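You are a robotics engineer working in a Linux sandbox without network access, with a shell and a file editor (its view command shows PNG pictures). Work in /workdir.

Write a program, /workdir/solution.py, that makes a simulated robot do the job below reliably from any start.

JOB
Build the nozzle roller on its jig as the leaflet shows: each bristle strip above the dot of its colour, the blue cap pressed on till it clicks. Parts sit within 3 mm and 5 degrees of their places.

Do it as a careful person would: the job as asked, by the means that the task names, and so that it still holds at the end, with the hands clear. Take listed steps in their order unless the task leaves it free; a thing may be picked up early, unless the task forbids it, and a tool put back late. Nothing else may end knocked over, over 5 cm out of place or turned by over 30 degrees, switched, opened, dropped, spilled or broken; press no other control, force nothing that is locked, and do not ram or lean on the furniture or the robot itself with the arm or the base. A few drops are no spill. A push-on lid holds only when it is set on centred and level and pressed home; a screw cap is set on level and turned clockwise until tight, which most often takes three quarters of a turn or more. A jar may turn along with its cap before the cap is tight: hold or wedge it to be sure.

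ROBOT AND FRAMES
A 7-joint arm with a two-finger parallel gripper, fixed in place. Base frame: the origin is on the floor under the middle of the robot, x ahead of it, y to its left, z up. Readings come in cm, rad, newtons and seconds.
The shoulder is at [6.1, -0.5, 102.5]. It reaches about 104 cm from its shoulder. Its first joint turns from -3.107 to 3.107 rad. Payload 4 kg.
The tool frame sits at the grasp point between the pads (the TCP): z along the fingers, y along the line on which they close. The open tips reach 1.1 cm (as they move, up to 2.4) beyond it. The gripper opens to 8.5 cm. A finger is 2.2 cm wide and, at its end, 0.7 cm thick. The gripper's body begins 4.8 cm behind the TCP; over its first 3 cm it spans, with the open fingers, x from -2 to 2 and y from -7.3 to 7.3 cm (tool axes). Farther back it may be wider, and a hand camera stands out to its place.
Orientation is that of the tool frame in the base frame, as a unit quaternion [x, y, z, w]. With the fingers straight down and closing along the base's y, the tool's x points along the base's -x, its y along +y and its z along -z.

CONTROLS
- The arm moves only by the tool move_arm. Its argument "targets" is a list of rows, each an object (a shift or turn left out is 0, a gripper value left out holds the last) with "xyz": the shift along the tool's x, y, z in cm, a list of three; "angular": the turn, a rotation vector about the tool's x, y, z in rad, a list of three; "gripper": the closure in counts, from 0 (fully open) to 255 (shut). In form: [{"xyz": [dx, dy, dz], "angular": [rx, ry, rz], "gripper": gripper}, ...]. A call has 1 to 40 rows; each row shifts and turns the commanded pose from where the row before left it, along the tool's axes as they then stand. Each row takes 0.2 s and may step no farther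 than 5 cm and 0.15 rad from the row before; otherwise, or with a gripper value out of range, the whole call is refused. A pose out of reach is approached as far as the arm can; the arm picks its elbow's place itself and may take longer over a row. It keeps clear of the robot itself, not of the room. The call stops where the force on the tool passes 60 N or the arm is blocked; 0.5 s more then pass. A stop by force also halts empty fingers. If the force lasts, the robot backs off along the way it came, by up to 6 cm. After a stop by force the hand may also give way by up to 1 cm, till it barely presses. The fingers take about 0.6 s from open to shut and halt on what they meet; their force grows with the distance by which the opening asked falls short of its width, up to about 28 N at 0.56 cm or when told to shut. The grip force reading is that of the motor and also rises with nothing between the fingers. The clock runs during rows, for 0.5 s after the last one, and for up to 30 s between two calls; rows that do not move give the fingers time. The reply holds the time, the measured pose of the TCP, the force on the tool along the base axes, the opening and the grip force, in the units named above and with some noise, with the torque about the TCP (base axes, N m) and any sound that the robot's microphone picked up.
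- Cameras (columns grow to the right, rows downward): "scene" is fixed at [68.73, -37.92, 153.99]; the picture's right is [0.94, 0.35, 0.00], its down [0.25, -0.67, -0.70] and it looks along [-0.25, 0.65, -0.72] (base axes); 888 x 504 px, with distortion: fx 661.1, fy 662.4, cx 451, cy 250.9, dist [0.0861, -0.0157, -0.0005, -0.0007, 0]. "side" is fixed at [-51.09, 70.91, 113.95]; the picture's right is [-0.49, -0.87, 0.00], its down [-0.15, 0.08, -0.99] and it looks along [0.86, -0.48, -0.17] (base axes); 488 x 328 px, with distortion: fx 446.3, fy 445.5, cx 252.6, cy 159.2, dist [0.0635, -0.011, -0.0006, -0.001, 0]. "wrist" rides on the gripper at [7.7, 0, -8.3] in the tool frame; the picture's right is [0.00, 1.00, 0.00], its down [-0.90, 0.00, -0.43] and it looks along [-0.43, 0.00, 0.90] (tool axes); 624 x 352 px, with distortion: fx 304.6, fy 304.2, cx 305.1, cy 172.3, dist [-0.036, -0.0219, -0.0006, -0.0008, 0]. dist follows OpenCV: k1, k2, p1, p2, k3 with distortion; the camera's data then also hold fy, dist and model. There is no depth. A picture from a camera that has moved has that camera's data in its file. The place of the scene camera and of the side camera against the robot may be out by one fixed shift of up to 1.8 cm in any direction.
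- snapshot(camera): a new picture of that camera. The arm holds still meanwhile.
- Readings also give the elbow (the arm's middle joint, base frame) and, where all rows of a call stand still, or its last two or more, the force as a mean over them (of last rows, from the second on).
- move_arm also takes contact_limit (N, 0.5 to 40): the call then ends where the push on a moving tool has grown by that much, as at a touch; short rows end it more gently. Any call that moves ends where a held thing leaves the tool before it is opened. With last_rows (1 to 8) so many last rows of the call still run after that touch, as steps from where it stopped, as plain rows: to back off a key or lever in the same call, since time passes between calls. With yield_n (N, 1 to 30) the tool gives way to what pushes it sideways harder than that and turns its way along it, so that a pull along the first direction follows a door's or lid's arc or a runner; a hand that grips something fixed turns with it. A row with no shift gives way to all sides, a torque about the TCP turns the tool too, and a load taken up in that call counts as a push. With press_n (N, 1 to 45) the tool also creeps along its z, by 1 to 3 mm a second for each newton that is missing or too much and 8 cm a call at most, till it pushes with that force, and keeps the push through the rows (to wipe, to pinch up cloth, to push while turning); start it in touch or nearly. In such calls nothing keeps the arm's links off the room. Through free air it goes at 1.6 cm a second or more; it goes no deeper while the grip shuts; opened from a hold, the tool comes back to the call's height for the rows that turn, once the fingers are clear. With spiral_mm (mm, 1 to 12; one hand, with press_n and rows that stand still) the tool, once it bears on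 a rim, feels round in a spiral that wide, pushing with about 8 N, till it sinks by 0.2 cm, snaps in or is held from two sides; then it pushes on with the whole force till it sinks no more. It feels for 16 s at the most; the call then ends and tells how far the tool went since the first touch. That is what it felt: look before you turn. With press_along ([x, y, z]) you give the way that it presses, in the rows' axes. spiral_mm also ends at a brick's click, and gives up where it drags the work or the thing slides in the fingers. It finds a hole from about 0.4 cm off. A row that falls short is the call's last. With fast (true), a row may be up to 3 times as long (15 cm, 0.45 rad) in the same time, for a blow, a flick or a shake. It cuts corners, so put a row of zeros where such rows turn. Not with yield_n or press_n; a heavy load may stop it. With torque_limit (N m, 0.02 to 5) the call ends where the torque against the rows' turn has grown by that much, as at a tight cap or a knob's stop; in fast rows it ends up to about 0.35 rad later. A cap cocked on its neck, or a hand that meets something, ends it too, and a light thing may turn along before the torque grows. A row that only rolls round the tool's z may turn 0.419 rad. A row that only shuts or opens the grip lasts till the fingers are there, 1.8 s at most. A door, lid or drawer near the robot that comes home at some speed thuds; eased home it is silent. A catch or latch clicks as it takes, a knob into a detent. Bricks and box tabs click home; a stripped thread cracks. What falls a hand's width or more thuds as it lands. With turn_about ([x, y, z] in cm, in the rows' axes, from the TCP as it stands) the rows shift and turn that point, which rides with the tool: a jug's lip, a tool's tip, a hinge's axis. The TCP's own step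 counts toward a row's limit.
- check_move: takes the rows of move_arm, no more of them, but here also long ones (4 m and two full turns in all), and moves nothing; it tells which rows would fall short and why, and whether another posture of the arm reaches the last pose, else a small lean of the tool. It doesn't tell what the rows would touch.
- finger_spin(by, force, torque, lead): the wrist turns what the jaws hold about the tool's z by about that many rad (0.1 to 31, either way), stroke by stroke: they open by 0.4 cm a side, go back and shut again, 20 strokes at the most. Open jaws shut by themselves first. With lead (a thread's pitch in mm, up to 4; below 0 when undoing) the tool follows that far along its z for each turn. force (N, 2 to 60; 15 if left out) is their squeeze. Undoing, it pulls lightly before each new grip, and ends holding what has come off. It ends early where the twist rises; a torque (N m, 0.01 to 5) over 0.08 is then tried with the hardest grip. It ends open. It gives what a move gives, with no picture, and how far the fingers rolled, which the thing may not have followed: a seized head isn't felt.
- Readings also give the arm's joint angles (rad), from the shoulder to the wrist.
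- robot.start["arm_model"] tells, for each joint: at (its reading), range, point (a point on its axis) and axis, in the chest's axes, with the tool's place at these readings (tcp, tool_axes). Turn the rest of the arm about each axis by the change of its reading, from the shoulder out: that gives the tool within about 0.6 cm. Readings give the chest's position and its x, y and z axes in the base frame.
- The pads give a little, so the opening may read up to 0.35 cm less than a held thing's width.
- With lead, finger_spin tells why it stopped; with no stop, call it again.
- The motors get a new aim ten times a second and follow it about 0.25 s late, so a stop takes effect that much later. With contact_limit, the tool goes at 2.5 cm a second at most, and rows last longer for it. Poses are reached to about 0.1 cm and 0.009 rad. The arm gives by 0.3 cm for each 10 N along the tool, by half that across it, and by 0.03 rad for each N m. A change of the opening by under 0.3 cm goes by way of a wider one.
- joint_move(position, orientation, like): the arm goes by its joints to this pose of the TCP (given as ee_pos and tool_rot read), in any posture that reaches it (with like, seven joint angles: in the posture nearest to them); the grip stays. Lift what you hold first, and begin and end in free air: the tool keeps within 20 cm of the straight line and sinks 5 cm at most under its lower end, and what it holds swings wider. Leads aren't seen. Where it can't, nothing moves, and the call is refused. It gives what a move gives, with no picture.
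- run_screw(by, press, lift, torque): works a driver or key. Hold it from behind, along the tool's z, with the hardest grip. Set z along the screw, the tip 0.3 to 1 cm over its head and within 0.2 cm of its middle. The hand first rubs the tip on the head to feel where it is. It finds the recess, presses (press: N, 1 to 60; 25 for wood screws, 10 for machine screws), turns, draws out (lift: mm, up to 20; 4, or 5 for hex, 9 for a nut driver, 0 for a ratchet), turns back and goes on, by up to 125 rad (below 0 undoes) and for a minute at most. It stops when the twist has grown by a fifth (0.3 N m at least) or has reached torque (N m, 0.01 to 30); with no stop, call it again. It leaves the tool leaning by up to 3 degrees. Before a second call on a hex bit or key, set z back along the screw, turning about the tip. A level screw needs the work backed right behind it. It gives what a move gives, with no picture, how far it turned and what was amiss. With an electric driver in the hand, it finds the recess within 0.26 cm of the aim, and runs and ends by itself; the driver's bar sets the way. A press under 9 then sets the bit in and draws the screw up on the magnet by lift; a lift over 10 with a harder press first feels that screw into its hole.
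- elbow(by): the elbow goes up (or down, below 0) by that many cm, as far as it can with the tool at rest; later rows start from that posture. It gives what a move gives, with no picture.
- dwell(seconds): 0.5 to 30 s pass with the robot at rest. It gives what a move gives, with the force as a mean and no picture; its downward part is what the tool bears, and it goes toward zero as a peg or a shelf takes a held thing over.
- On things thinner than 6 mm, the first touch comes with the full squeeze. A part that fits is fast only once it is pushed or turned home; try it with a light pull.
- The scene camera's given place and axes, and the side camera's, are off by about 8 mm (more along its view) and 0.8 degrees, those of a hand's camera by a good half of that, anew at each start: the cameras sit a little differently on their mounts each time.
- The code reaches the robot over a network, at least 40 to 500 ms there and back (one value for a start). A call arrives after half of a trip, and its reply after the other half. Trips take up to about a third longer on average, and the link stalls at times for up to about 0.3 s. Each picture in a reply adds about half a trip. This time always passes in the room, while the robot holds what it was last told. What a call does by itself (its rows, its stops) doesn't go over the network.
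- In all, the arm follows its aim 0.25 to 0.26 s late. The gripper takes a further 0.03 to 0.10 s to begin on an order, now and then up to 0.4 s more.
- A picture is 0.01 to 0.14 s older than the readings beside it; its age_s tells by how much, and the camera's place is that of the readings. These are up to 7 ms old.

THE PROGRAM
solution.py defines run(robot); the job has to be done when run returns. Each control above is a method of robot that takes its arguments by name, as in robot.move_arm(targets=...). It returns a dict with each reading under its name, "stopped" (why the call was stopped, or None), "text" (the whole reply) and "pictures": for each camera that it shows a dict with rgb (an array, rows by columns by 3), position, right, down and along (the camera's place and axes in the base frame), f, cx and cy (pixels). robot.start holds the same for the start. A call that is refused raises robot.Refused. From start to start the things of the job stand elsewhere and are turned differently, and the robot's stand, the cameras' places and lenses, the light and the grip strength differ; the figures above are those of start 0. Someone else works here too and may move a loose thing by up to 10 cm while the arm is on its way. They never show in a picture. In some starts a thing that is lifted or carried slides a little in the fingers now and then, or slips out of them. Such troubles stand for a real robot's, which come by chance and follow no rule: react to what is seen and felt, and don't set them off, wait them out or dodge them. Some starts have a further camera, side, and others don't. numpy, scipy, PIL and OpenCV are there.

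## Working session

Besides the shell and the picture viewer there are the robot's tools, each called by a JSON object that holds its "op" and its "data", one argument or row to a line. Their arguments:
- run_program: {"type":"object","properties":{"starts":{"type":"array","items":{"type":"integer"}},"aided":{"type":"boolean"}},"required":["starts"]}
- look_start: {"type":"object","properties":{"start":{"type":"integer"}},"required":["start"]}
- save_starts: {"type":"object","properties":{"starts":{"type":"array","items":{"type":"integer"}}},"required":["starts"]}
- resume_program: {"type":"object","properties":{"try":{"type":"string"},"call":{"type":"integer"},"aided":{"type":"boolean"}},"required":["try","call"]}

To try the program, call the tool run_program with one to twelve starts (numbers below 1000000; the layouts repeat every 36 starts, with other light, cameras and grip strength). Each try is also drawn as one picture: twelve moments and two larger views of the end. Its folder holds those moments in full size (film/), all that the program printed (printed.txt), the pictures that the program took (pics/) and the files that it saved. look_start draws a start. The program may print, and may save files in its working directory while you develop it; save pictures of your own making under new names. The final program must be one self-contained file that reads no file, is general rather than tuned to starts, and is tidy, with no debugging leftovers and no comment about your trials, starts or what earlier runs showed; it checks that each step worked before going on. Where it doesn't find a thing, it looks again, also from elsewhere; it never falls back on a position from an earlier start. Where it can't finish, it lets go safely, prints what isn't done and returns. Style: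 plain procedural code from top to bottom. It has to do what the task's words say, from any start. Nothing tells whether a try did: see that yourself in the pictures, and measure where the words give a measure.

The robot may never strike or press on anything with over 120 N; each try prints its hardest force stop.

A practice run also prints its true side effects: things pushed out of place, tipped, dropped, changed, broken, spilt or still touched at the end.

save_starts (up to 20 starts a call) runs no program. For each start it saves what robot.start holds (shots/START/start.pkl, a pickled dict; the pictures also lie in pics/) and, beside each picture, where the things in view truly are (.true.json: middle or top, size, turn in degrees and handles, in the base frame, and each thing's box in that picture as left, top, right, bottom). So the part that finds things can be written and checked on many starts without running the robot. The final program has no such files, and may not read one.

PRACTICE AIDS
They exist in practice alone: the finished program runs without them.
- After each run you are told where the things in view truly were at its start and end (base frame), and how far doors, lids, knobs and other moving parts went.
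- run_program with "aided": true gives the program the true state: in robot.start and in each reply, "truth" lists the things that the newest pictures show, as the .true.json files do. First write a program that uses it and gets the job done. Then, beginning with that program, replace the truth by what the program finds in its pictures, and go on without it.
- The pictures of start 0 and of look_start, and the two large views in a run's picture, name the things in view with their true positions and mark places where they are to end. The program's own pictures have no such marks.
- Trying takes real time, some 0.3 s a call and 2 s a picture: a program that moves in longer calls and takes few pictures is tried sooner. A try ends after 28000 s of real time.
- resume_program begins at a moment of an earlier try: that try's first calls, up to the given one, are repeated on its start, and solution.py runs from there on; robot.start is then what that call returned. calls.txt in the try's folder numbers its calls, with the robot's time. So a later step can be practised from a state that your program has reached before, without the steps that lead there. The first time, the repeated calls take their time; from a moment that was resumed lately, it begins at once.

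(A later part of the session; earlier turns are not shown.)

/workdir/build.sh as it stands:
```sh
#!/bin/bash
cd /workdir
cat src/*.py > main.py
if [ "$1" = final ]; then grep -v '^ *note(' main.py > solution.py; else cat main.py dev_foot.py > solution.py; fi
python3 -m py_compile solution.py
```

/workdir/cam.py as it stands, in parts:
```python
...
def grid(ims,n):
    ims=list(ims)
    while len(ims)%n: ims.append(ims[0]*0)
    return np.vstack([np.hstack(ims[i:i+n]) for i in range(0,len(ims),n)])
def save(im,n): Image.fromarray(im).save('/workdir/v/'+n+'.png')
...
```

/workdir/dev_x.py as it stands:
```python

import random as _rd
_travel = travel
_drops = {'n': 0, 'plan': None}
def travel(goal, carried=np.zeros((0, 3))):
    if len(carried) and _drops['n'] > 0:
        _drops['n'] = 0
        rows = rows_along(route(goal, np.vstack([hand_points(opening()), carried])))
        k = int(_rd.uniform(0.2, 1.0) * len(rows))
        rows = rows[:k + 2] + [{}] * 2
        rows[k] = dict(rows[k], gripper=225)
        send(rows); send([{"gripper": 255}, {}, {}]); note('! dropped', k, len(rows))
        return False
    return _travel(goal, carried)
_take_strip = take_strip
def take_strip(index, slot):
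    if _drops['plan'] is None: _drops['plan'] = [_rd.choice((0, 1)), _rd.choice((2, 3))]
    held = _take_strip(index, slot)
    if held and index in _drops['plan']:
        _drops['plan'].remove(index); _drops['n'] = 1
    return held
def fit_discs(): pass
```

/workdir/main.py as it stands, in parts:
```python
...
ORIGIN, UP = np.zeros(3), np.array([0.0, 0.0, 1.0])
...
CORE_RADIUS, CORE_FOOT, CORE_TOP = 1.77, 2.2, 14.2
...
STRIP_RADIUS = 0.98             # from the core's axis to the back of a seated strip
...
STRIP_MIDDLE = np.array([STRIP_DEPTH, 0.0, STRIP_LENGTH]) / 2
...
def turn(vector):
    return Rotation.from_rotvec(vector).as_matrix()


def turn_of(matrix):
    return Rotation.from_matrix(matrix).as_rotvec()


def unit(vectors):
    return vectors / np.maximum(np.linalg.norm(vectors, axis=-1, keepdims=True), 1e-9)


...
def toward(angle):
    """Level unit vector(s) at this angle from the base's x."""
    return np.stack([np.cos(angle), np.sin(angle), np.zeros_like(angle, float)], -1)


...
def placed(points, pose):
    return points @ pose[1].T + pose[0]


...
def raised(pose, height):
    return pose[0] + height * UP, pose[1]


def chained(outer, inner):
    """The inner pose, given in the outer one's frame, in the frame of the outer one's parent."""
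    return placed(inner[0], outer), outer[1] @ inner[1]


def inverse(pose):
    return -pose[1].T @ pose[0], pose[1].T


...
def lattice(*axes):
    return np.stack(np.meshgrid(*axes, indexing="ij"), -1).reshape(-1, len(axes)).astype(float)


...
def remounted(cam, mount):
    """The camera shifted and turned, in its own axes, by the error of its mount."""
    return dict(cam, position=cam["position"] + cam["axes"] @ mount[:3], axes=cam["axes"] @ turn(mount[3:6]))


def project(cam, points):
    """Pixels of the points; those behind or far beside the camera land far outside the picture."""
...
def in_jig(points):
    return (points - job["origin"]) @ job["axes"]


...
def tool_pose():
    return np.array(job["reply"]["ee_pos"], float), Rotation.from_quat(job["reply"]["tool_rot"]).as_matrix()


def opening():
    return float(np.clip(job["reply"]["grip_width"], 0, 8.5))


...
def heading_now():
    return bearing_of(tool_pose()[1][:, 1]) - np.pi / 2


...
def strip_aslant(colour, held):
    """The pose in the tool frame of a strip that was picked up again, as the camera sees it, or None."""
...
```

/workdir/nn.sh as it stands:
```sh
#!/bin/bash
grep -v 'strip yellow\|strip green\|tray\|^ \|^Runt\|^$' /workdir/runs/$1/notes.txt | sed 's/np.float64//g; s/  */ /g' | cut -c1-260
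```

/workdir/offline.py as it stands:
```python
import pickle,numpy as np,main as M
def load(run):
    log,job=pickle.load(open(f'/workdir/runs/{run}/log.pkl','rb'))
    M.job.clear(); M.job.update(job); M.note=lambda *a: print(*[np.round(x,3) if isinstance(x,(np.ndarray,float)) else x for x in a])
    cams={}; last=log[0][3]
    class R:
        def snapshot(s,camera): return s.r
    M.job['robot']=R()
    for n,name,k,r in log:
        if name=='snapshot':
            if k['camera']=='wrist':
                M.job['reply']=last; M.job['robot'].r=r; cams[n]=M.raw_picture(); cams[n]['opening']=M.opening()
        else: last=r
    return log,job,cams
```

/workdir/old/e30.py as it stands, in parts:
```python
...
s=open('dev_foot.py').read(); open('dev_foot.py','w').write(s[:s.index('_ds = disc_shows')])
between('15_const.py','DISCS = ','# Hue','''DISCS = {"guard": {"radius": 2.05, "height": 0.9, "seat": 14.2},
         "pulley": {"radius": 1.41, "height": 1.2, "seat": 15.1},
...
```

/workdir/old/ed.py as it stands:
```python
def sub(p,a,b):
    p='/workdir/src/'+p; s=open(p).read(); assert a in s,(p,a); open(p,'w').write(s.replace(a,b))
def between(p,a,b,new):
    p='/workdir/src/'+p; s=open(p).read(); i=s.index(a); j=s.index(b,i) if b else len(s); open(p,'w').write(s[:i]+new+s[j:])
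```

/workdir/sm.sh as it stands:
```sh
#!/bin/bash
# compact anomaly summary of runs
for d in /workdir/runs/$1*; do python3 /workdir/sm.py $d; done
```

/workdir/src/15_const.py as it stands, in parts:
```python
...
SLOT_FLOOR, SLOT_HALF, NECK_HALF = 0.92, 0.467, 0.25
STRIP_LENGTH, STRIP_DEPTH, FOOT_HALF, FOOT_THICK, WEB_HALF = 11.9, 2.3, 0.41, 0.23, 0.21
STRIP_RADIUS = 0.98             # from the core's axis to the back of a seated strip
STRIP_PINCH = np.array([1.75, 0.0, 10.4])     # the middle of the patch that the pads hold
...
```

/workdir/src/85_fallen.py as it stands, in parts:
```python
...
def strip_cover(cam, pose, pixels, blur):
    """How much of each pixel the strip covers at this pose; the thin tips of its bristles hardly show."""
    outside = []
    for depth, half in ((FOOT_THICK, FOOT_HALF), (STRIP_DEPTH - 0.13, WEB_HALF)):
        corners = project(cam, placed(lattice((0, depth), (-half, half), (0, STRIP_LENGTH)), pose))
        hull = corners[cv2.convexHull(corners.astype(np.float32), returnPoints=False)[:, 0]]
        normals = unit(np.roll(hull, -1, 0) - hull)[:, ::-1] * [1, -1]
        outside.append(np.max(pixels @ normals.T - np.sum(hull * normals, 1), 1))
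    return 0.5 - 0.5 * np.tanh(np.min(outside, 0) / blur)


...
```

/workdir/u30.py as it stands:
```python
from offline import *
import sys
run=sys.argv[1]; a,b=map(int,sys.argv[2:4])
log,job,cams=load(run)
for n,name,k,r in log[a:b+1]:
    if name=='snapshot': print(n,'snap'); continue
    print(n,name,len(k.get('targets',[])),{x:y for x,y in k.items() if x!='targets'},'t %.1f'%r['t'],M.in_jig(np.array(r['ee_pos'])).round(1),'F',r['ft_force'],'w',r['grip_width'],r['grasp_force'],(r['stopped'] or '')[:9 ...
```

```bash
cd /workdir && mv old/ed.py . && python3 p.py && ./build.sh && cat dev_x.py >> solution.py && echo ok; ./sm.sh 023 | grep -v 'not in\|HEARD\|dropped [0-9]' | cut -c1-140
```

```text
ok
023_start12 273s z [71.81, 71.98] felt [0.19, 0.01]
  88 fallen 0.863 0.015 [1.233 8.729 4.131] [ 0.165 -0.932 -0.321] 0.947
  88 rescue 4.489 -0.026 0.42 1.3 False [ 3.238 -0. 6.253] [ 0.034 -0.192 -0.981]
  94 gripped fallen 0.4 [0.0, 0.0, 0.0] [-0.023 0.014 0.028] [1.141, 1.068, 0.845, 1.293, -0.634, 1.004, -0.927]
  95 lay 9.112 [-14.729 -8.988 3.113] [-0.615 -0.354 -0.704]
  96 STOP stopped in row 30: the arm was blocked [-14.7 -9.1 6. ]
  98 STOP stopped in row 5: the arm was blocked [-14.8 -9.5 6.2]
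  122 fallen 0. 0.02 [-18.839 -8.708 0.871] [0.405 0.914 0.008] 0.
  122 ! stopped a dropped yellow strip was not found
023_start17 759s z [71.93, 71.98] felt [0.05, 0.0, -0.03, -0.02, 0.0]
  68 fallen 0.926 0.049 [-6.687 6.926 2.4 ] [0.247 0.898 0.364] -0.117
  68 rescue 3.991 0.126 2.3 1.3 False [1.15 2.369 7.055] [ 0.029 0.106 -0.994]
  75 gripped fallen 2.34 [-0.7, -0.5, -0.3] [-0.035 -0.016 -0.007] [-1.321, 0.749, -0.077, 1.784, -0.096, 0.637, -1.283]
  76 lay 1.605 [-20.97 -17.723 2.826] [-0.25 -0.067 -0.966]
  105 fallen 0.921 0.058 [-22.096 -18.062 0.324] [ 0.967 0.255 -0.007] -0.165
  105 rescue 1.063 0.166 2.3 1.3 True [ 1.15 2.156 11.62 ] [-0.745 -0.197 -0.637]
  112 gripped fallen 2.35 [-0.1, 0.5, 0.0] [-0.002 0.057 0.133] [-0.977, 1.553, 1.244, 0.932, -0.51, 1.576, -1.904]
  120 depth 0.042 [-0.088 -0.042 -0.042] [0.495 0.071 0.7 ]
  208 fallen 0.893 0.042 [6.501 9.645 1.016] [ 0.752 0.648 -0.117] -0.128
  208 rescue 4.56 0.129 2.3 1.3 False [1.15 2.369 9.445] [ 0.109 0.094 -0.99 ]
  215 gripped fallen 2.36 [0.0, -0.2, -0.5] [-0.029 0.016 0.011] [-0.648, 1.086, 0.841, 1.401, -1.031, 1.052, -1.47]
  216 lay 0.9 [-16.552 -0.549 2.826] [ 0.183 0.183 -0.966]
  245 fallen 0.923 0.058 [-19.137 -2.839 0.341] [0.717 0.697 0.004] -0.127
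  245 rescue 0.385 0.127 2.3 1.3 True [ 1.15 2.314 11.191] [-0.459 -0.446 -0.768]
  252 gripped fallen 2.37 [0.3, 0.0, 2.8] [-0.042 -0.004 -0.024] [-0.304, 1.496, 1.386, 1.742, -0.838, 1.133, -1.34]
  261 depth 0.021 [ 0.004 0.057 -0.021] [ 0.142 -0.283 0.6 ]
  270 slid -0.305 [-1.1, -2.6, 1.6] 2.37
023_start2 199s z [71.9, 71.98] felt [0.09, -0.0]
  38 strip fit 0 0.986 0.015 0.828 [-0.216 0.06 -0.592] [-0.003 -0.045 -0. ]
  91 fallen 0.86 0.008 [7.61 8.299 0.986] [-0.089 0.995 0.046] 0.999
  91 ! stopped a dropped yellow strip lies out of the fingers' reach
023_start24 476s z [71.93, 71.99] felt [0.07, -0.01, -0.03]
  66 fallen 0.916 0.032 [-18.913 -1.453 0.275] [0.228 0.974 0. ] -0.216
  66 rescue 0.484 -0.217 2.3 1.3 True [ 1.15 2.156 11.62 ] [ 0.175 0.746 -0.642]
  72 gripped fallen 2.35 [0.0, -0.7, -0.3] [ 0.046 -0.001 0.082] [-0.394, 1.482, -0.442, 0.552, -0.157, 1.772, 2.346]
  76 aslant 0.782 [-0.383 0.003 0.24 ] [-0. -0.043 -0. ]
  84 slid -0.351 [0.4, 0.0, 1.1] 2.34
  113 STOP stopped in row 3: the held thing left the tool [-0.1 -3.4 24. ]
  113 slid 10.354 [0.3, 0.2, 0.2] 0.
  157 fallen 0.92 0.033 [ 1.622 15.124 3.952] [-0.474 -0.881 -0. ] -0.178
  157 rescue 4.185 -0.179 2.3 1.3 False [ 1.15 -2.184 0.442] [ 0.008 0.015 -1. ]
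  163 gripped fallen 2.35 [0.4, 0.7, -0.6] [0.028 0.05 0.024] [0.41, 1.089, -0.445, 1.007, 0.415, 1.117, 1.045]
  164 lay 0.637 [-11.569 -6.639 2.657] [ 0.005 0.017 -1. ]
  193 fallen 0.907 0.031 [-13.028 -11.945 0.356] [0.275 0.961 0.006] -0.131
  193 rescue 0.047 0.131 2.3 1.3 True [ 1.15 2.314 11.191] [-0.175 -0.613 -0.77 ]
  199 gripped fallen 2.36 [0.4, -0.2, -0.6] [ 0.017 0.064 -0.022] [0.728, 1.119, 0.559, 1.428, 0.319, 0.656, -1.784]
  218 ! stopped the hand did not get to the jig
023_start31 746s z [71.91, 71.99] felt [0.09, -0.01, -0.01, -0.02]
  65 fallen 0.769 0.013 [-6.77 6.36 1.11] [0.728 0.685 0.026] 0.998
  65 rescue 3.735 0.056 0.42 1.3 False [ 3.03 -0. 3.442] [ 0.006 0.006 -1. ]
  71 gripped fallen 0.41 [0.0, 0.4, 0.4] [ 0.007 -0.056 -0.068] [0.817, 0.894, 0.058, 1.503, -0.056, 0.74, 2.37]
  72 lay 3.286 [-14.978 -0.485 2.874] [ 0.424 -0.399 -0.813]
  99 fallen 0.759 0.026 [-15.397 -3.31 1.055] [0.698 0.716 0.002] 1.
  99 rescue 3.666 0.019 0.42 1.3 False [ 3.03 -0. 4.942] [-0.011 -0.011 -1. ]
  105 gripped fallen 0.37 [-0.3, 0.4, 0.0] [0.043 0.049 0.074] [0.902, 0.785, -0.049, 1.787, 0.045, 0.579, 2.182]
  106 lay 3.232 [-17.486 -2.878 2.99 ] [ 0.399 -0.423 -0.813]
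  135 fallen 0.775 0.027 [-15.504 -3.648 1.074] [0.716 0.698 0.005] 1.
  135 rescue 4.025 0.019 0.42 1.3 False [ 3.03 -0. 6.442] [-0.009 -0.008 -1. ]
  142 gripped fallen 0.41 [0.7, -0.1, 0.1] [-0.047 -0.033 -0.04 ] [0.944, 0.791, 0.045, 1.772, -0.068, 0.592, 2.267]
  143 lay 3.239 [-16.442 -1.928 2.897] [ 0.399 -0.423 -0.813]
  172 fallen 0.914 0.057 [-16.524 -2.371 0.309] [0.709 0.705 0.001] -0.303
  172 rescue 0.949 0.308 2.3 0.6 True [ 1.15 2.314 11.191] [-0.455 -0.453 -0.766]
  179 gripped fallen 2.39 [-0.8, 0.2, 1.2] [0.084 0.02 0.051] [0.627, 1.244, -0.009, 0.922, -0.38, 1.566, 2.618]
  188 slid -0.403 [0.9, 0.7, -0.1] 2.39
  286 fallen 0.901 0.027 [3.911 7.05 0.477] [ 1. -0.008 0.003] -0.078
  286 ! stopped a dropped green strip lies out of the fingers' reach
023_start9 666s z [72.03, 72.0] felt [-0.02, -0.02, -0.03, -0.02, -0.03]
  67 fallen 0.808 0.022 [-13.224 8.775 1.251] [ 0.982 -0.187 0.009] -1.
  67 rescue 0.264 -0.023 0.82 1.3 True [-1.41 0. 11.212] [ 0.638 -0.122 -0.76 ]
  73 gripped fallen 0.89 [0.4, 0.0, -0.1] [-0.037 0.146 -0.067] [1.354, 1.412, 1.311, 1.738, -0.876, 0.775, -0.939]
  77 aslant 0.827 [-1.001 -0.024 1.002] [-0.002 -0.136 0. ]
  79 aslant 0.865 [-1.114 -0.023 0.847] [ 0.001 -0.135 -0. ]
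  81 aslant 0.831 [-0.302 0.005 0.192] [-0. -0.034 0. ]
  86 depth -0.037 [-0.103 -0.054 0.037] [ 3.465 -0.492 -0.5 ]
  96 depth 0.007 [-0.023 -0.135 -0.007] [0.283 0.142 1.6 ]
  107 slid -0.343 [1.8, -0.4, -0.4] 0.89
  181 fallen 0.864 0.018 [0.462 5.111 1.615] [-0.648 0.762 -0.024] -0.052
  181 rescue 5.654 0.052 2.3 1.3 False [ 1.15 -2.369 3.445] [ 0.182 -0.214 -0.96 ]
  188 gripped fallen 2.37 [-0.7, 0.1, -0.1] [-0.028 -0.056 0.01 ] [0.473, 1.114, 0.744, 1.222, -0.435, 1.031, 1.66]
  189 lay 0.75 [-20.269 -1.728 2.827] [-0.183 0.183 -0.966]
  220 fallen 0.909 0.031 [-21.749 0.115 0.378] [ 0.7 -0.714 -0. ] -0.081
  220 rescue 0.401 0.081 2.3 1.3 True [ 1.15 -2.314 11.191] [ 0.45 -0.459 -0.766]
  227 gripped fallen 2.36 [-0.4, -0.4, 0.1] [0.052 0.064 0.041] [1.346, 1.497, 1.381, 1.573, -0.784, 1.292, -1.539]
  239 depth -0.091 [-0.026 0.029 0.091] [ 0.213 -0.495 -0.2 ]
  247 depth -0.012 [ 0.086 -0.031 0.012] [ 0. -0.283 0.8 ]
  255 depth 0.024 [-0.091 -0.004 -0.024] [ 0.142 -0.99 0.7 ]
  263 depth -0.015 [ 0.002 -0.043 0.015] [0.636 0.071 1.1 ]
  271 depth -0.013 [0.029 0.036 0.013] [0.919 0.072 0.7 ]
  279 depth 0.009 [ 0.077 -0.054 -0.009] [-0.212 -0.495 1.1 ]
  287 depth 0.021 [-0.01 0.06 -0.021] [0.141 0.566 0.6 ]
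```

```bash
cd /workdir && cat > u42.py <<'EOF'
from offline import *
import cam as C, cv2, sys
ims=[]
for arg in sys.argv[1:]:
    run,n=arg.split(':'); log,job,cams=load(run)
    ims.append(np.clip(cams[int(n)]['rgb'],0,255).astype(np.uint8))
C.save(C.grid(ims,2),'a')
EOF
./nn.sh 023_start9 | grep 'aslant\|depth' | sed -n '9,40p' | cut -c1-110; grep -h 'aslant' runs/022*/notes.txt runs/023_start{17,24,31}/notes.txt | cut -c1-90; rm -f v/a.png; python3 u42.py 023_start9:231 023_start9:283 023_start9:77 023_start17:116; python3 u30.py 023_start12 95 99
```

```text
[101 194s] aslant 0.841 [-0.014 -0.014 0.009] [ 0.001 -0.002 -0. ]
[106 202s] depth 1.274 [ 0.121 -0.045 -1.274] [-0.072 1.343 0.8 ]
[135 256s] depth 1.335 [ 0.036 0.068 -1.335] [ 0.284 -0.707 0.1 ]
[230 494s] aslant 0.814 [-0.18 0.107 0.154] [-0.011 -0.024 0.001]
[232 496s] aslant 0.795 [ 0.076 0.07 -0.077] [-0.008 0.01 0.001]
[234 498s] aslant 0.801 [-0.02 0.003 0.018] [-0.002 -0.003 0. ]
[239 504s] depth -0.091 [-0.026 0.029 0.091] [ 0.213 -0.495 -0.2 ]
[242 507s] aslant 0.794 [-0.106 -0.013 0.096] [-0.001 -0.014 0. ]
[247 514s] depth -0.012 [ 0.086 -0.031 0.012] [ 0. -0.283 0.8 ]
[250 516s] aslant 0.806 [ 0.043 -0.008 -0.038] [-0. 0.005 0. ]
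[255 522s] depth 0.024 [-0.091 -0.004 -0.024] [ 0.142 -0.99 0.7 ]
[258 525s] aslant 0.805 [ 0.044 0. -0.039] [-0. 0.006 0. ]
[263 531s] depth -0.015 [ 0.002 -0.043 0.015] [0.636 0.071 1.1 ]
[266 534s] aslant 0.791 [-0.013 0.008 0.012] [-0.001 -0.002 0. ]
[271 540s] depth -0.013 [0.029 0.036 0.013] [0.919 0.072 0.7 ]
[274 543s] aslant 0.796 [-0.015 -0.044 0.018] [ 0.002 -0.002 -0. ]
[279 550s] depth 0.009 [ 0.077 -0.054 -0.009] [-0.212 -0.495 1.1 ]
[282 553s] aslant 0.808 [ 0.016 0.014 -0.017] [-0.002 0.002 0. ]
[287 559s] depth 0.021 [-0.01 0.06 -0.021] [0.141 0.566 0.6 ]
[290 562s] aslant 0.8 [ 0.026 -0.015 -0.02 ] [ 0.001 0.003 -0. ]
[295 569s] depth -0.015 [-0.096 0.065 0.015] [ 0.212 -0.071 0.9 ]
[298 571s] aslant 0.792 [-0.022 0.024 0.019] [-0.002 -0.003 0. ]
[303 579s] depth 1.125 [ 0.069 0.006 -1.125] [0.07 0.495 1.3 ]
[338 649s] depth 1.455 [ 0.027 0.046 -1.455] [-0.565 -0.425 -0.7 ]
[140 343s] aslant 0.837 [ 0.123 -0.052 -0.075] [ 0.003  0.014 -0.   ]
[142 345s] aslant 0.832 [ 0.008  0.043 -0.006] [-0.003  0.001  0.   ]
[246 590s] aslant 0.724 [ 0.043 -0.115 -0.05 ] [ 0.008  0.006 -0.   ]
[124 331s] aslant 0.87 [ 0.107  0.069 -0.064] [-0.005  0.012  0.   ]
[126 333s] aslant 0.865 [ 0.004 -0.022 -0.003] [ 0.002  0.    -0.   ]
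[289 730s] aslant 0.72 [ 0.185  0.005 -0.181] [-0.     0.025  0.   ]
[291 732s] aslant 0.751 [-0.072 -0.004  0.07 ] [-0.   -0.01  0.  ]
[115 297s] aslant 0.78 [-0.04  -0.034  0.023] [ 0.003 -0.005 -0.   ]
[123 307s] aslant 0.765 [ 0.139 -0.046 -0.093] [ 0.004  0.016 -0.   ]
[125 309s] aslant 0.768 [-0.011  0.008  0.01 ] [-0.001 -0.001 -0.   ]
[256 649s] aslant 0.676 [-0.037  0.076  0.045] [-0.008 -0.005  0.001]
[264 660s] aslant 0.69 [ 0.006 -0.014 -0.006] [0.    0.001 0.   ]
[76 164s] aslant 0.782 [-0.383  0.003  0.24 ] [-0.    -0.043 -0.   ]
[78 166s] aslant 0.792 [ 0.065 -0.005 -0.037] [-0.     0.007  0.   ]
[203 445s] aslant 0.736 [ 0.113  0.094 -0.097] [-0.009  0.015  0.001]
[182 505s] aslant 0.736 [ 0.045 -0.045 -0.045] [ 0.004  0.006 -0.   ]
95 move_arm 6 {} t 198.7 [ 1.4  8.4 10.1] F [-0.4, 0.2, 0.2] w 0.4 39.5  
96 move_arm 31 {} t 217.8 [-14.7  -9.1   6. ] F [1.0, 0.5, -1.2] w 0.4 39.2 stopped in row 30: the arm was blocked; the commanded pose is now the measured one 
97 move_arm 4 {} t 219.2 [-14.7  -9.    6.2] F [-0.1, -0.1, 0.3] w 0.4 38.8  
98 move_arm 11 {'contact_limit': 3} t 220.8 [-14.8  -9.5   6.2] F [0.3, -0.9, 0.2] w 0.4 39.4 stopped in row 5: the arm was blocked; the commanded pose is now the measured one 
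99 move_arm 2 {} t 221.9 [-14.7  -9.5   6.3] F [0.5, 0.0, 0.4] w 2.0 0.1  Traceback (most recent call last):
  File "/workdir/u42.py", line 6, in <module>
    ims.append(np.clip(cams[int(n)]['rgb'],0,255).astype(np.uint8))
                       ~~~~^^^^^^^^
KeyError: 231
```

```bash
cd /workdir && rm -f v/a.png; python3 u42.py 023_start9:230 023_start9:282 023_start9:77 023_start17:115; python3 - <<'EOF'
from offline import *
log,job,cams=load('023_start12')
for n in (94,95,96,97,98): r=log[n][3]; print(r['joint angles'], M.in_jig(np.array(r['elbow'])).round(1))
r=log[96][3]; M.job['reply']=r; p=M.tool_pose()
print([M.in_jig(p[0]-d*p[1][:,2]).round(1) for d in (10,20,31)], job['blocks']['leaflet'])
EOF
```

```text
[1.141, 1.068, 0.845, 1.293, -0.634, 1.004, -0.927] [-24.1  29.   50.2]
[1.145, 1.014, 0.866, 1.264, -0.593, 1.077, -0.942] [-24.8  28.6  52.3]
[0.913, 1.358, 0.998, 1.011, -0.318, 1.545, -1.075] [-18.   21.2  39.1]
[0.916, 1.356, 1.0, 1.012, -0.316, 1.546, -1.075] [-17.8  21.   38.9]
[0.899, 1.37, 1.002, 0.981, -0.311, 1.574, -1.093] [-17.8  20.5  38.5]
[array([-8.6, -5.5, 13. ]), array([-2.4, -2. , 20.1]), array([ 4.4,  1.9, 27.8])] {'middle': array([17.80063756,  0.34962106,  0.        ]), 'half': array([ 6. , 21.2]), 'radius': 0, 'top': 29.7, 'shear': array([[ 1.  ,  0.  ,  0.  ],
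       [-0.04,  1.  ,  0.  ],
       [ 0.32,  0.  ,  1.  ]])}
```

View /workdir/v/a.png

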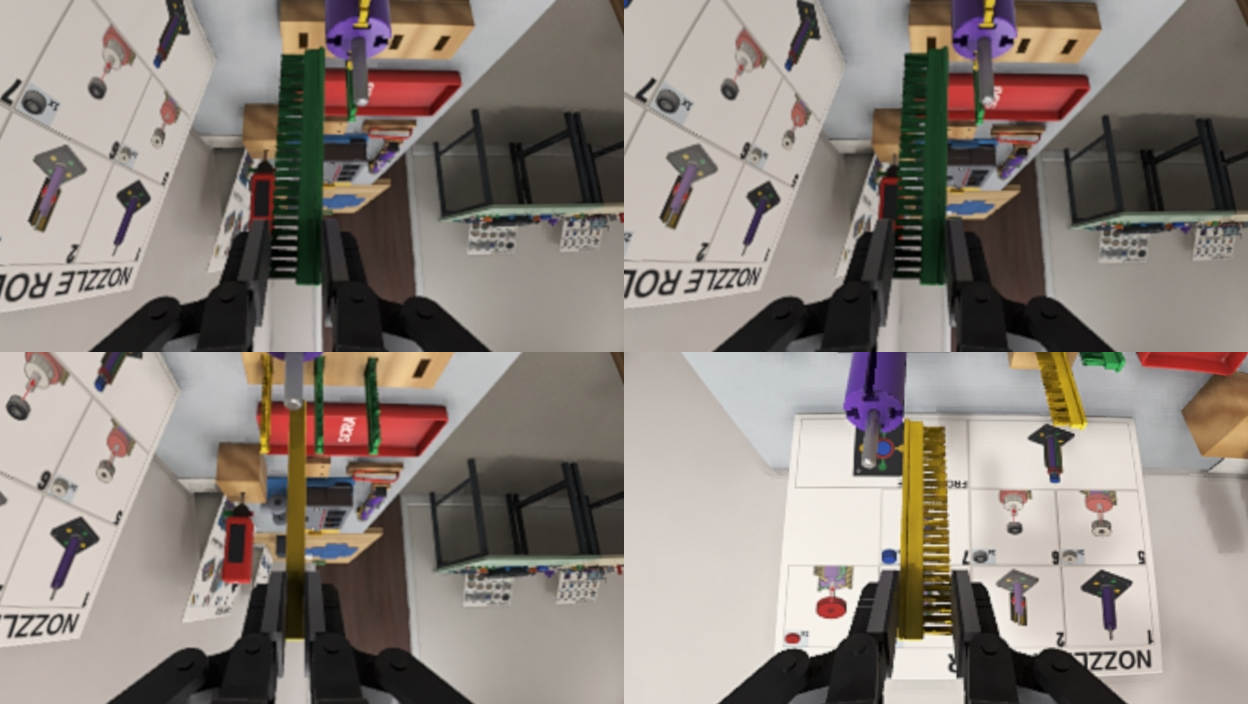

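```bash
cd /workdir && cat > u43.py <<'EOF'
from offline import *
from main import *
import sys,re,glob
def cases(pats):
    for d in sorted(sum([glob.glob('runs/'+p+'*') for p in pats],[])):
        L=open(d+'/notes.txt').read().splitlines(); last=None; log=None; zs=[]
        for l in L:
            m=re.match(r'\[(\d+) \d+s\] (\w+) (.*)',l)
            if not m: continue
            n,k,b=int(m[1]),m[2],m[3]
            if k=='aslant': last=n
            if k=='take': last=None; zs=[]
            if k=='mass': pass
            if k=='depth' and last:
                dep=float(b.split()[0])
                if dep>1:
                    if log is None: log,jb,cams=load(d[5:])
                    yield d[5:],log,jb,cams[last],n,dep,zs; last=None
                else: zs.append(dep)
def run(pats):
  out=[]
  for name,log,jb,cam,n,dep,zs in cases(pats):
    job['reply']=log[n][3]; tp=tool_pose(); cam=remounted(cam,jb['mount'])
    w=opening()
    best=None
    for colour in ('yellow','green'):
      for j in (0,1):
        dr=jb['dots'][colour]+np.pi*j
        slot=jb["origin"] + STRIP_RADIUS * toward(dr) + CORE_TOP * UP, turn(dr * UP)
        held=chained(inverse(tp),raised(slot,-dep))
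        e=abs(placed(STRIP_MIDDLE+4.5*UP,held)[1])+np.linalg.norm(placed(STRIP_MIDDLE+4.5*UP,held)-[0,0,1.5])
        if best is None or e<best[0]: best=e,colour,slot,held
    _,colour,slot,held=best
    M.picture=lambda: cam; M.note=lambda *a: None
    new=strip_aslant(colour,held)
    d=placed(new[0],tp)-raised(slot,-dep)[0]; h=heading_now()
    ray=unit(placed(held[0],cam['pose'])-cam['position']); flat=d-ray*d[2]/ray[2]
    T=toward(h+np.array([0,np.pi/2]))
    print(name,colour,'w',w,'n fails',len(zs),'err fwd,left',(T@d).round(2),'z %.2f'%d[2],'| at true z',(T@flat).round(2),'turn',turn_of(held[1].T@new[1]).round(3)); out.append([*(T@d),d[2],*(T@flat)])
  print(np.mean(out,0).round(2),np.std(out,0).round(2))
if __name__=='__main__': run(sys.argv[1:])
EOF
python3 u43.py 022 023; python3 - <<'EOF'
from offline import *
import cam as C, cv2
log,job,cams=load('023_start17'); a=np.clip(cams[115]['rgb'],0,255).astype(np.uint8)
log,job,cams=load('023_start9'); b=np.clip(cams[282]['rgb'],0,255).astype(np.uint8)
z=lambda x:cv2.resize(x,None,fx=5,fy=5,interpolation=cv2.INTER_CUBIC)
C.save(C.grid([z(a[55:125,265:345]),z(a[225:295,265:345]),z(b[35:105,260:340]),z(b[225:295,260:340])],4),'a')
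EOF
```

```text
022_start1 yellow w 2.36 n fails 0 err fwd,left [0.08 0.03] z 0.01 | at true z [0.09 0.03] turn [0.008 0.002 0.001]
022_start1 green w 2.39 n fails 0 err fwd,left [0.13 0.01] z 0.01 | at true z [0.14 0.01] turn [-0.013 -0.001  0.001]
022_start5 yellow w 2.3 n fails 0 err fwd,left [0.   0.08] z -0.01 | at true z [-0.    0.08] turn [-0.    -0.004  0.003]
022_start5 green w 2.31 n fails 0 err fwd,left [ 0.09 -0.02] z 0.01 | at true z [ 0.11 -0.02] turn [ 0.009 -0.001 -0.001]
023_start17 yellow w 2.35 n fails 1 err fwd,left [0.06 0.04] z 0.00 | at true z [0.06 0.04] turn [-0.006 -0.002  0.002]
023_start17 green w 2.37 n fails 1 err fwd,left [ 0.06 -0.01] z 0.01 | at true z [ 0.07 -0.01] turn [-0.006 -0.001  0.001]
023_start24 yellow w 2.34 n fails 0 err fwd,left [0.06 0.02] z 0.00 | at true z [0.06 0.02] turn [-0.005 -0.001  0.001]
023_start24 green w 2.36 n fails 0 err fwd,left [-0.02 -0.02] z -0.00 | at true z [-0.02 -0.02] turn [ 0.002  0.001 -0.001]
023_start31 yellow w 2.39 n fails 0 err fwd,left [ 0.06 -0.01] z 0.01 | at true z [ 0.07 -0.01] turn [-0.006  0.001 -0.001]
023_start9 yellow w 0.89 n fails 2 err fwd,left [ 0.21 -0.06] z 0.00 | at true z [ 0.21 -0.06] turn [-0.001 -0.02  -0.001]
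023_start9 green w 2.36 n fails 8 err fwd,left [ 0.23 -0.08] z 0.02 | at true z [ 0.25 -0.08] turn [ 0.022 -0.002 -0.002]
[ 0.09 -0.    0.01  0.09 -0.  ] [0.07 0.04 0.01 0.08 0.04]
```

View /workdir/v/a.png

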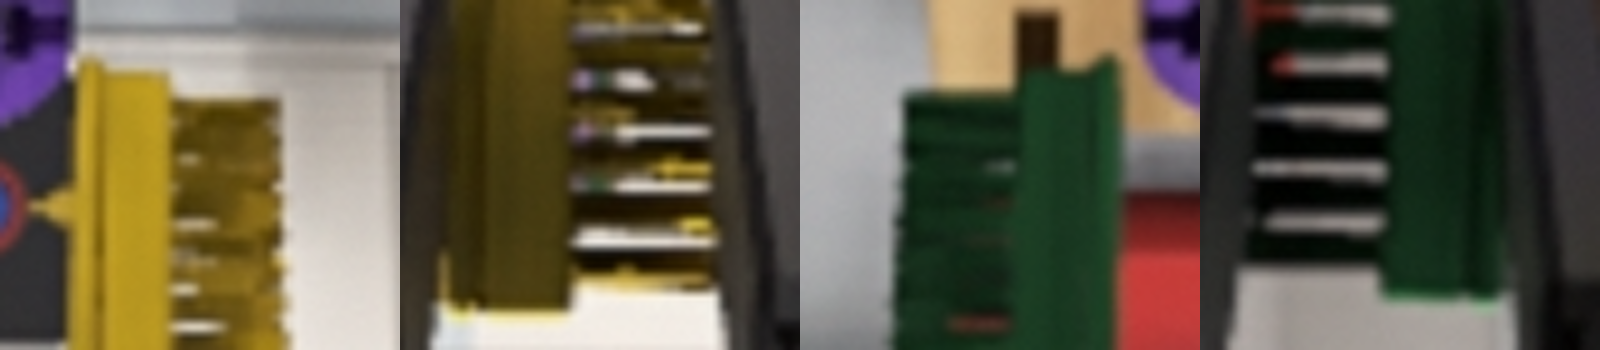

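```bash
cd /workdir && cat > p.py <<'EOF'
from ed import *
sub('85_fallen.py','''    for depth, half in ((FOOT_THICK, FOOT_HALF), (STRIP_DEPTH - 0.13, WEB_HALF)):
        corners = project(cam, placed(lattice((0, depth), (-half, half), (0, STRIP_LENGTH)), pose))
''','''    for depth, half, inset in ((FOOT_THICK, FOOT_HALF, 0), (WEB_DEPTH, WEB_HALF, 0), (STRIP_DEPTH - 0.1, 0.17, BRISTLE_INSET)):
        corners = project(cam, placed(lattice((0, depth), (-half, half), (inset, STRIP_LENGTH - inset)), pose))
''')
sub('15_const.py','''STRIP_LENGTH, STRIP_DEPTH, FOOT_HALF, FOOT_THICK, WEB_HALF = 11.9, 2.3, 0.41, 0.23, 0.21
''','''STRIP_LENGTH, STRIP_DEPTH, FOOT_HALF, FOOT_THICK = 11.9, 2.3, 0.41, 0.23
WEB_HALF, WEB_DEPTH, BRISTLE_INSET = 0.21, 1.1, 0.3
''')
EOF
python3 p.py; ./build.sh; python3 u43.py 022 023 | cut -c1-110
```

```text
022_start1 yellow w 2.36 n fails 0 err fwd,left [-0.01  0.04] z -0.00 | at true z [-0.01  0.04] turn [-0.     
022_start1 green w 2.39 n fails 0 err fwd,left [0.07 0.01] z 0.01 | at true z [0.08 0.01] turn [-0.007 -0.    
022_start5 yellow w 2.3 n fails 0 err fwd,left [-0.12  0.05] z -0.02 | at true z [-0.14  0.05] turn [ 0.012 -0
022_start5 green w 2.31 n fails 0 err fwd,left [-0.01 -0.02] z 0.00 | at true z [-0.01 -0.02] turn [-0.001 -0.
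023_start17 yellow w 2.35 n fails 1 err fwd,left [0.06 0.03] z 0.00 | at true z [0.06 0.03] turn [-0.005 -0.00
023_start17 green w 2.37 n fails 1 err fwd,left [ 0.03 -0.  ] z 0.00 | at true z [ 0.04 -0.  ] turn [-0.003  0
023_start24 yellow w 2.34 n fails 0 err fwd,left [0.01 0.01] z -0.00 | at true z [0.01 0.01] turn [-0.001 -0. 
023_start24 green w 2.36 n fails 0 err fwd,left [-0.02 -0.03] z -0.00 | at true z [-0.03 -0.03] turn [ 0.002 -
023_start31 yellow w 2.39 n fails 0 err fwd,left [-0.01 -0.02] z -0.00 | at true z [-0.02 -0.02] turn [ 0.001 
023_start9 yellow w 0.89 n fails 2 err fwd,left [ 0.21 -0.06] z 0.00 | at true z [ 0.21 -0.06] turn [-0.001 -0
023_start9 green w 2.36 n fails 8 err fwd,left [ 0.07 -0.07] z 0.00 | at true z [ 0.07 -0.07] turn [ 0.006 -0.
[ 0.03 -0.01 -0.    0.03 -0.01] [0.08 0.04 0.01 0.08 0.04]
```

```bash
cd /workdir && for d in runs/02[0-3]*; do echo $(basename $d) $(grep -h bench $d/notes.txt | sed 's/.*bench//' | tr -d ' \n' | sed 's/\]/]\n/g' | sort | uniq -c | sort -rn | head -3 | tr -s ' \n' ' '); done; rm -f v/a.png; python3 u42.py 023_start17:88 023_start17:104 023_start9:206 023_start9:219 2>&1 | tail -1; python3 u30.py 023_start17 80 105 | grep snap | tr '\n' ' '; python3 u30.py 023_start9 195 220 | grep snap | tr '\n' ' '
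```

```text
020_start10
020_start12 8 [-23.5-22.] 4 [-24.-22.]
020_start13
020_start14 8 [-27.-40.] 4 [-30.5-40.] 4 [-10.-18.5]
020_start16 12 [-24.-27.5] 8 [-23.5-28.] 4 [-24.-32.5]
020_start18
020_start19 12 [-23.5-22.] 4 [-24.-22.]
020_start5 16 [-24.-22.]
020_start6 8 [-24.-22.5] 4 [-24.-25.5] 4 [-24.-22.]
020_start8
021_start10 16 [-24.-22.] 8 [-24.-22.5] 6 [-27.-22.5]
021_start13 12 [-24.-22.] 12 [-24.-22.5] 6 [-30.5-22.5]
021_start18 14 [-23.5-22.] 12 [-24.-22.] 8 [-24.5-22.]
021_start20 13 [-33.5-36.] 12 [-24.-24.5] 8 [-33.-34.5]
021_start22 17 [-24.-22.] 12 [-23.5-22.] 7 [-26.-22.]
021_start8 12 [-24.-22.] 9 [-23.5-22.] 5 [-27.5-22.]
022_start1 42 [-24.-22.] 8 [-24.-40.] 7 [-26.5-40.]
022_start12 92 [-24.-22.] 10 [-23.5-22.] 1 [-24.-23.]
022_start3 10 [-24.-27.] 4 [-24.-23.5] 4 [-24.-22.]
022_start5 54 [-24.-22.] 6 [-32.5-39.] 5 [-26.5-22.]
023_start12 23 [-24.-22.] 6 [-23.5-22.]
023_start17 12 [-24.-37.] 12 [-24.-36.5] 12 [-23.5-36.5]
023_start2 9 [-24.-31.] 4 [-23.5-30.5] 1 [-29.-40.]
023_start24 20 [-24.-22.] 9 [-24.-23.] 1 [-24.5-22.]
023_start31 57 [-24.-22.] 6 [-24.-22.5] 4 [-24.-23.]
023_start9 21 [-24.-22.] 10 [-32.-22.] 9 [-30.-22.]
KeyError: 88
83 snap 86 snap 89 snap 92 snap 95 snap 97 snap 99 snap 101 snap 103 snap 105 snap 197 snap 200 snap 203 snap 207 snap 210 snap 212 snap 214 snap 216 snap 218 snap 220 snap 
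```

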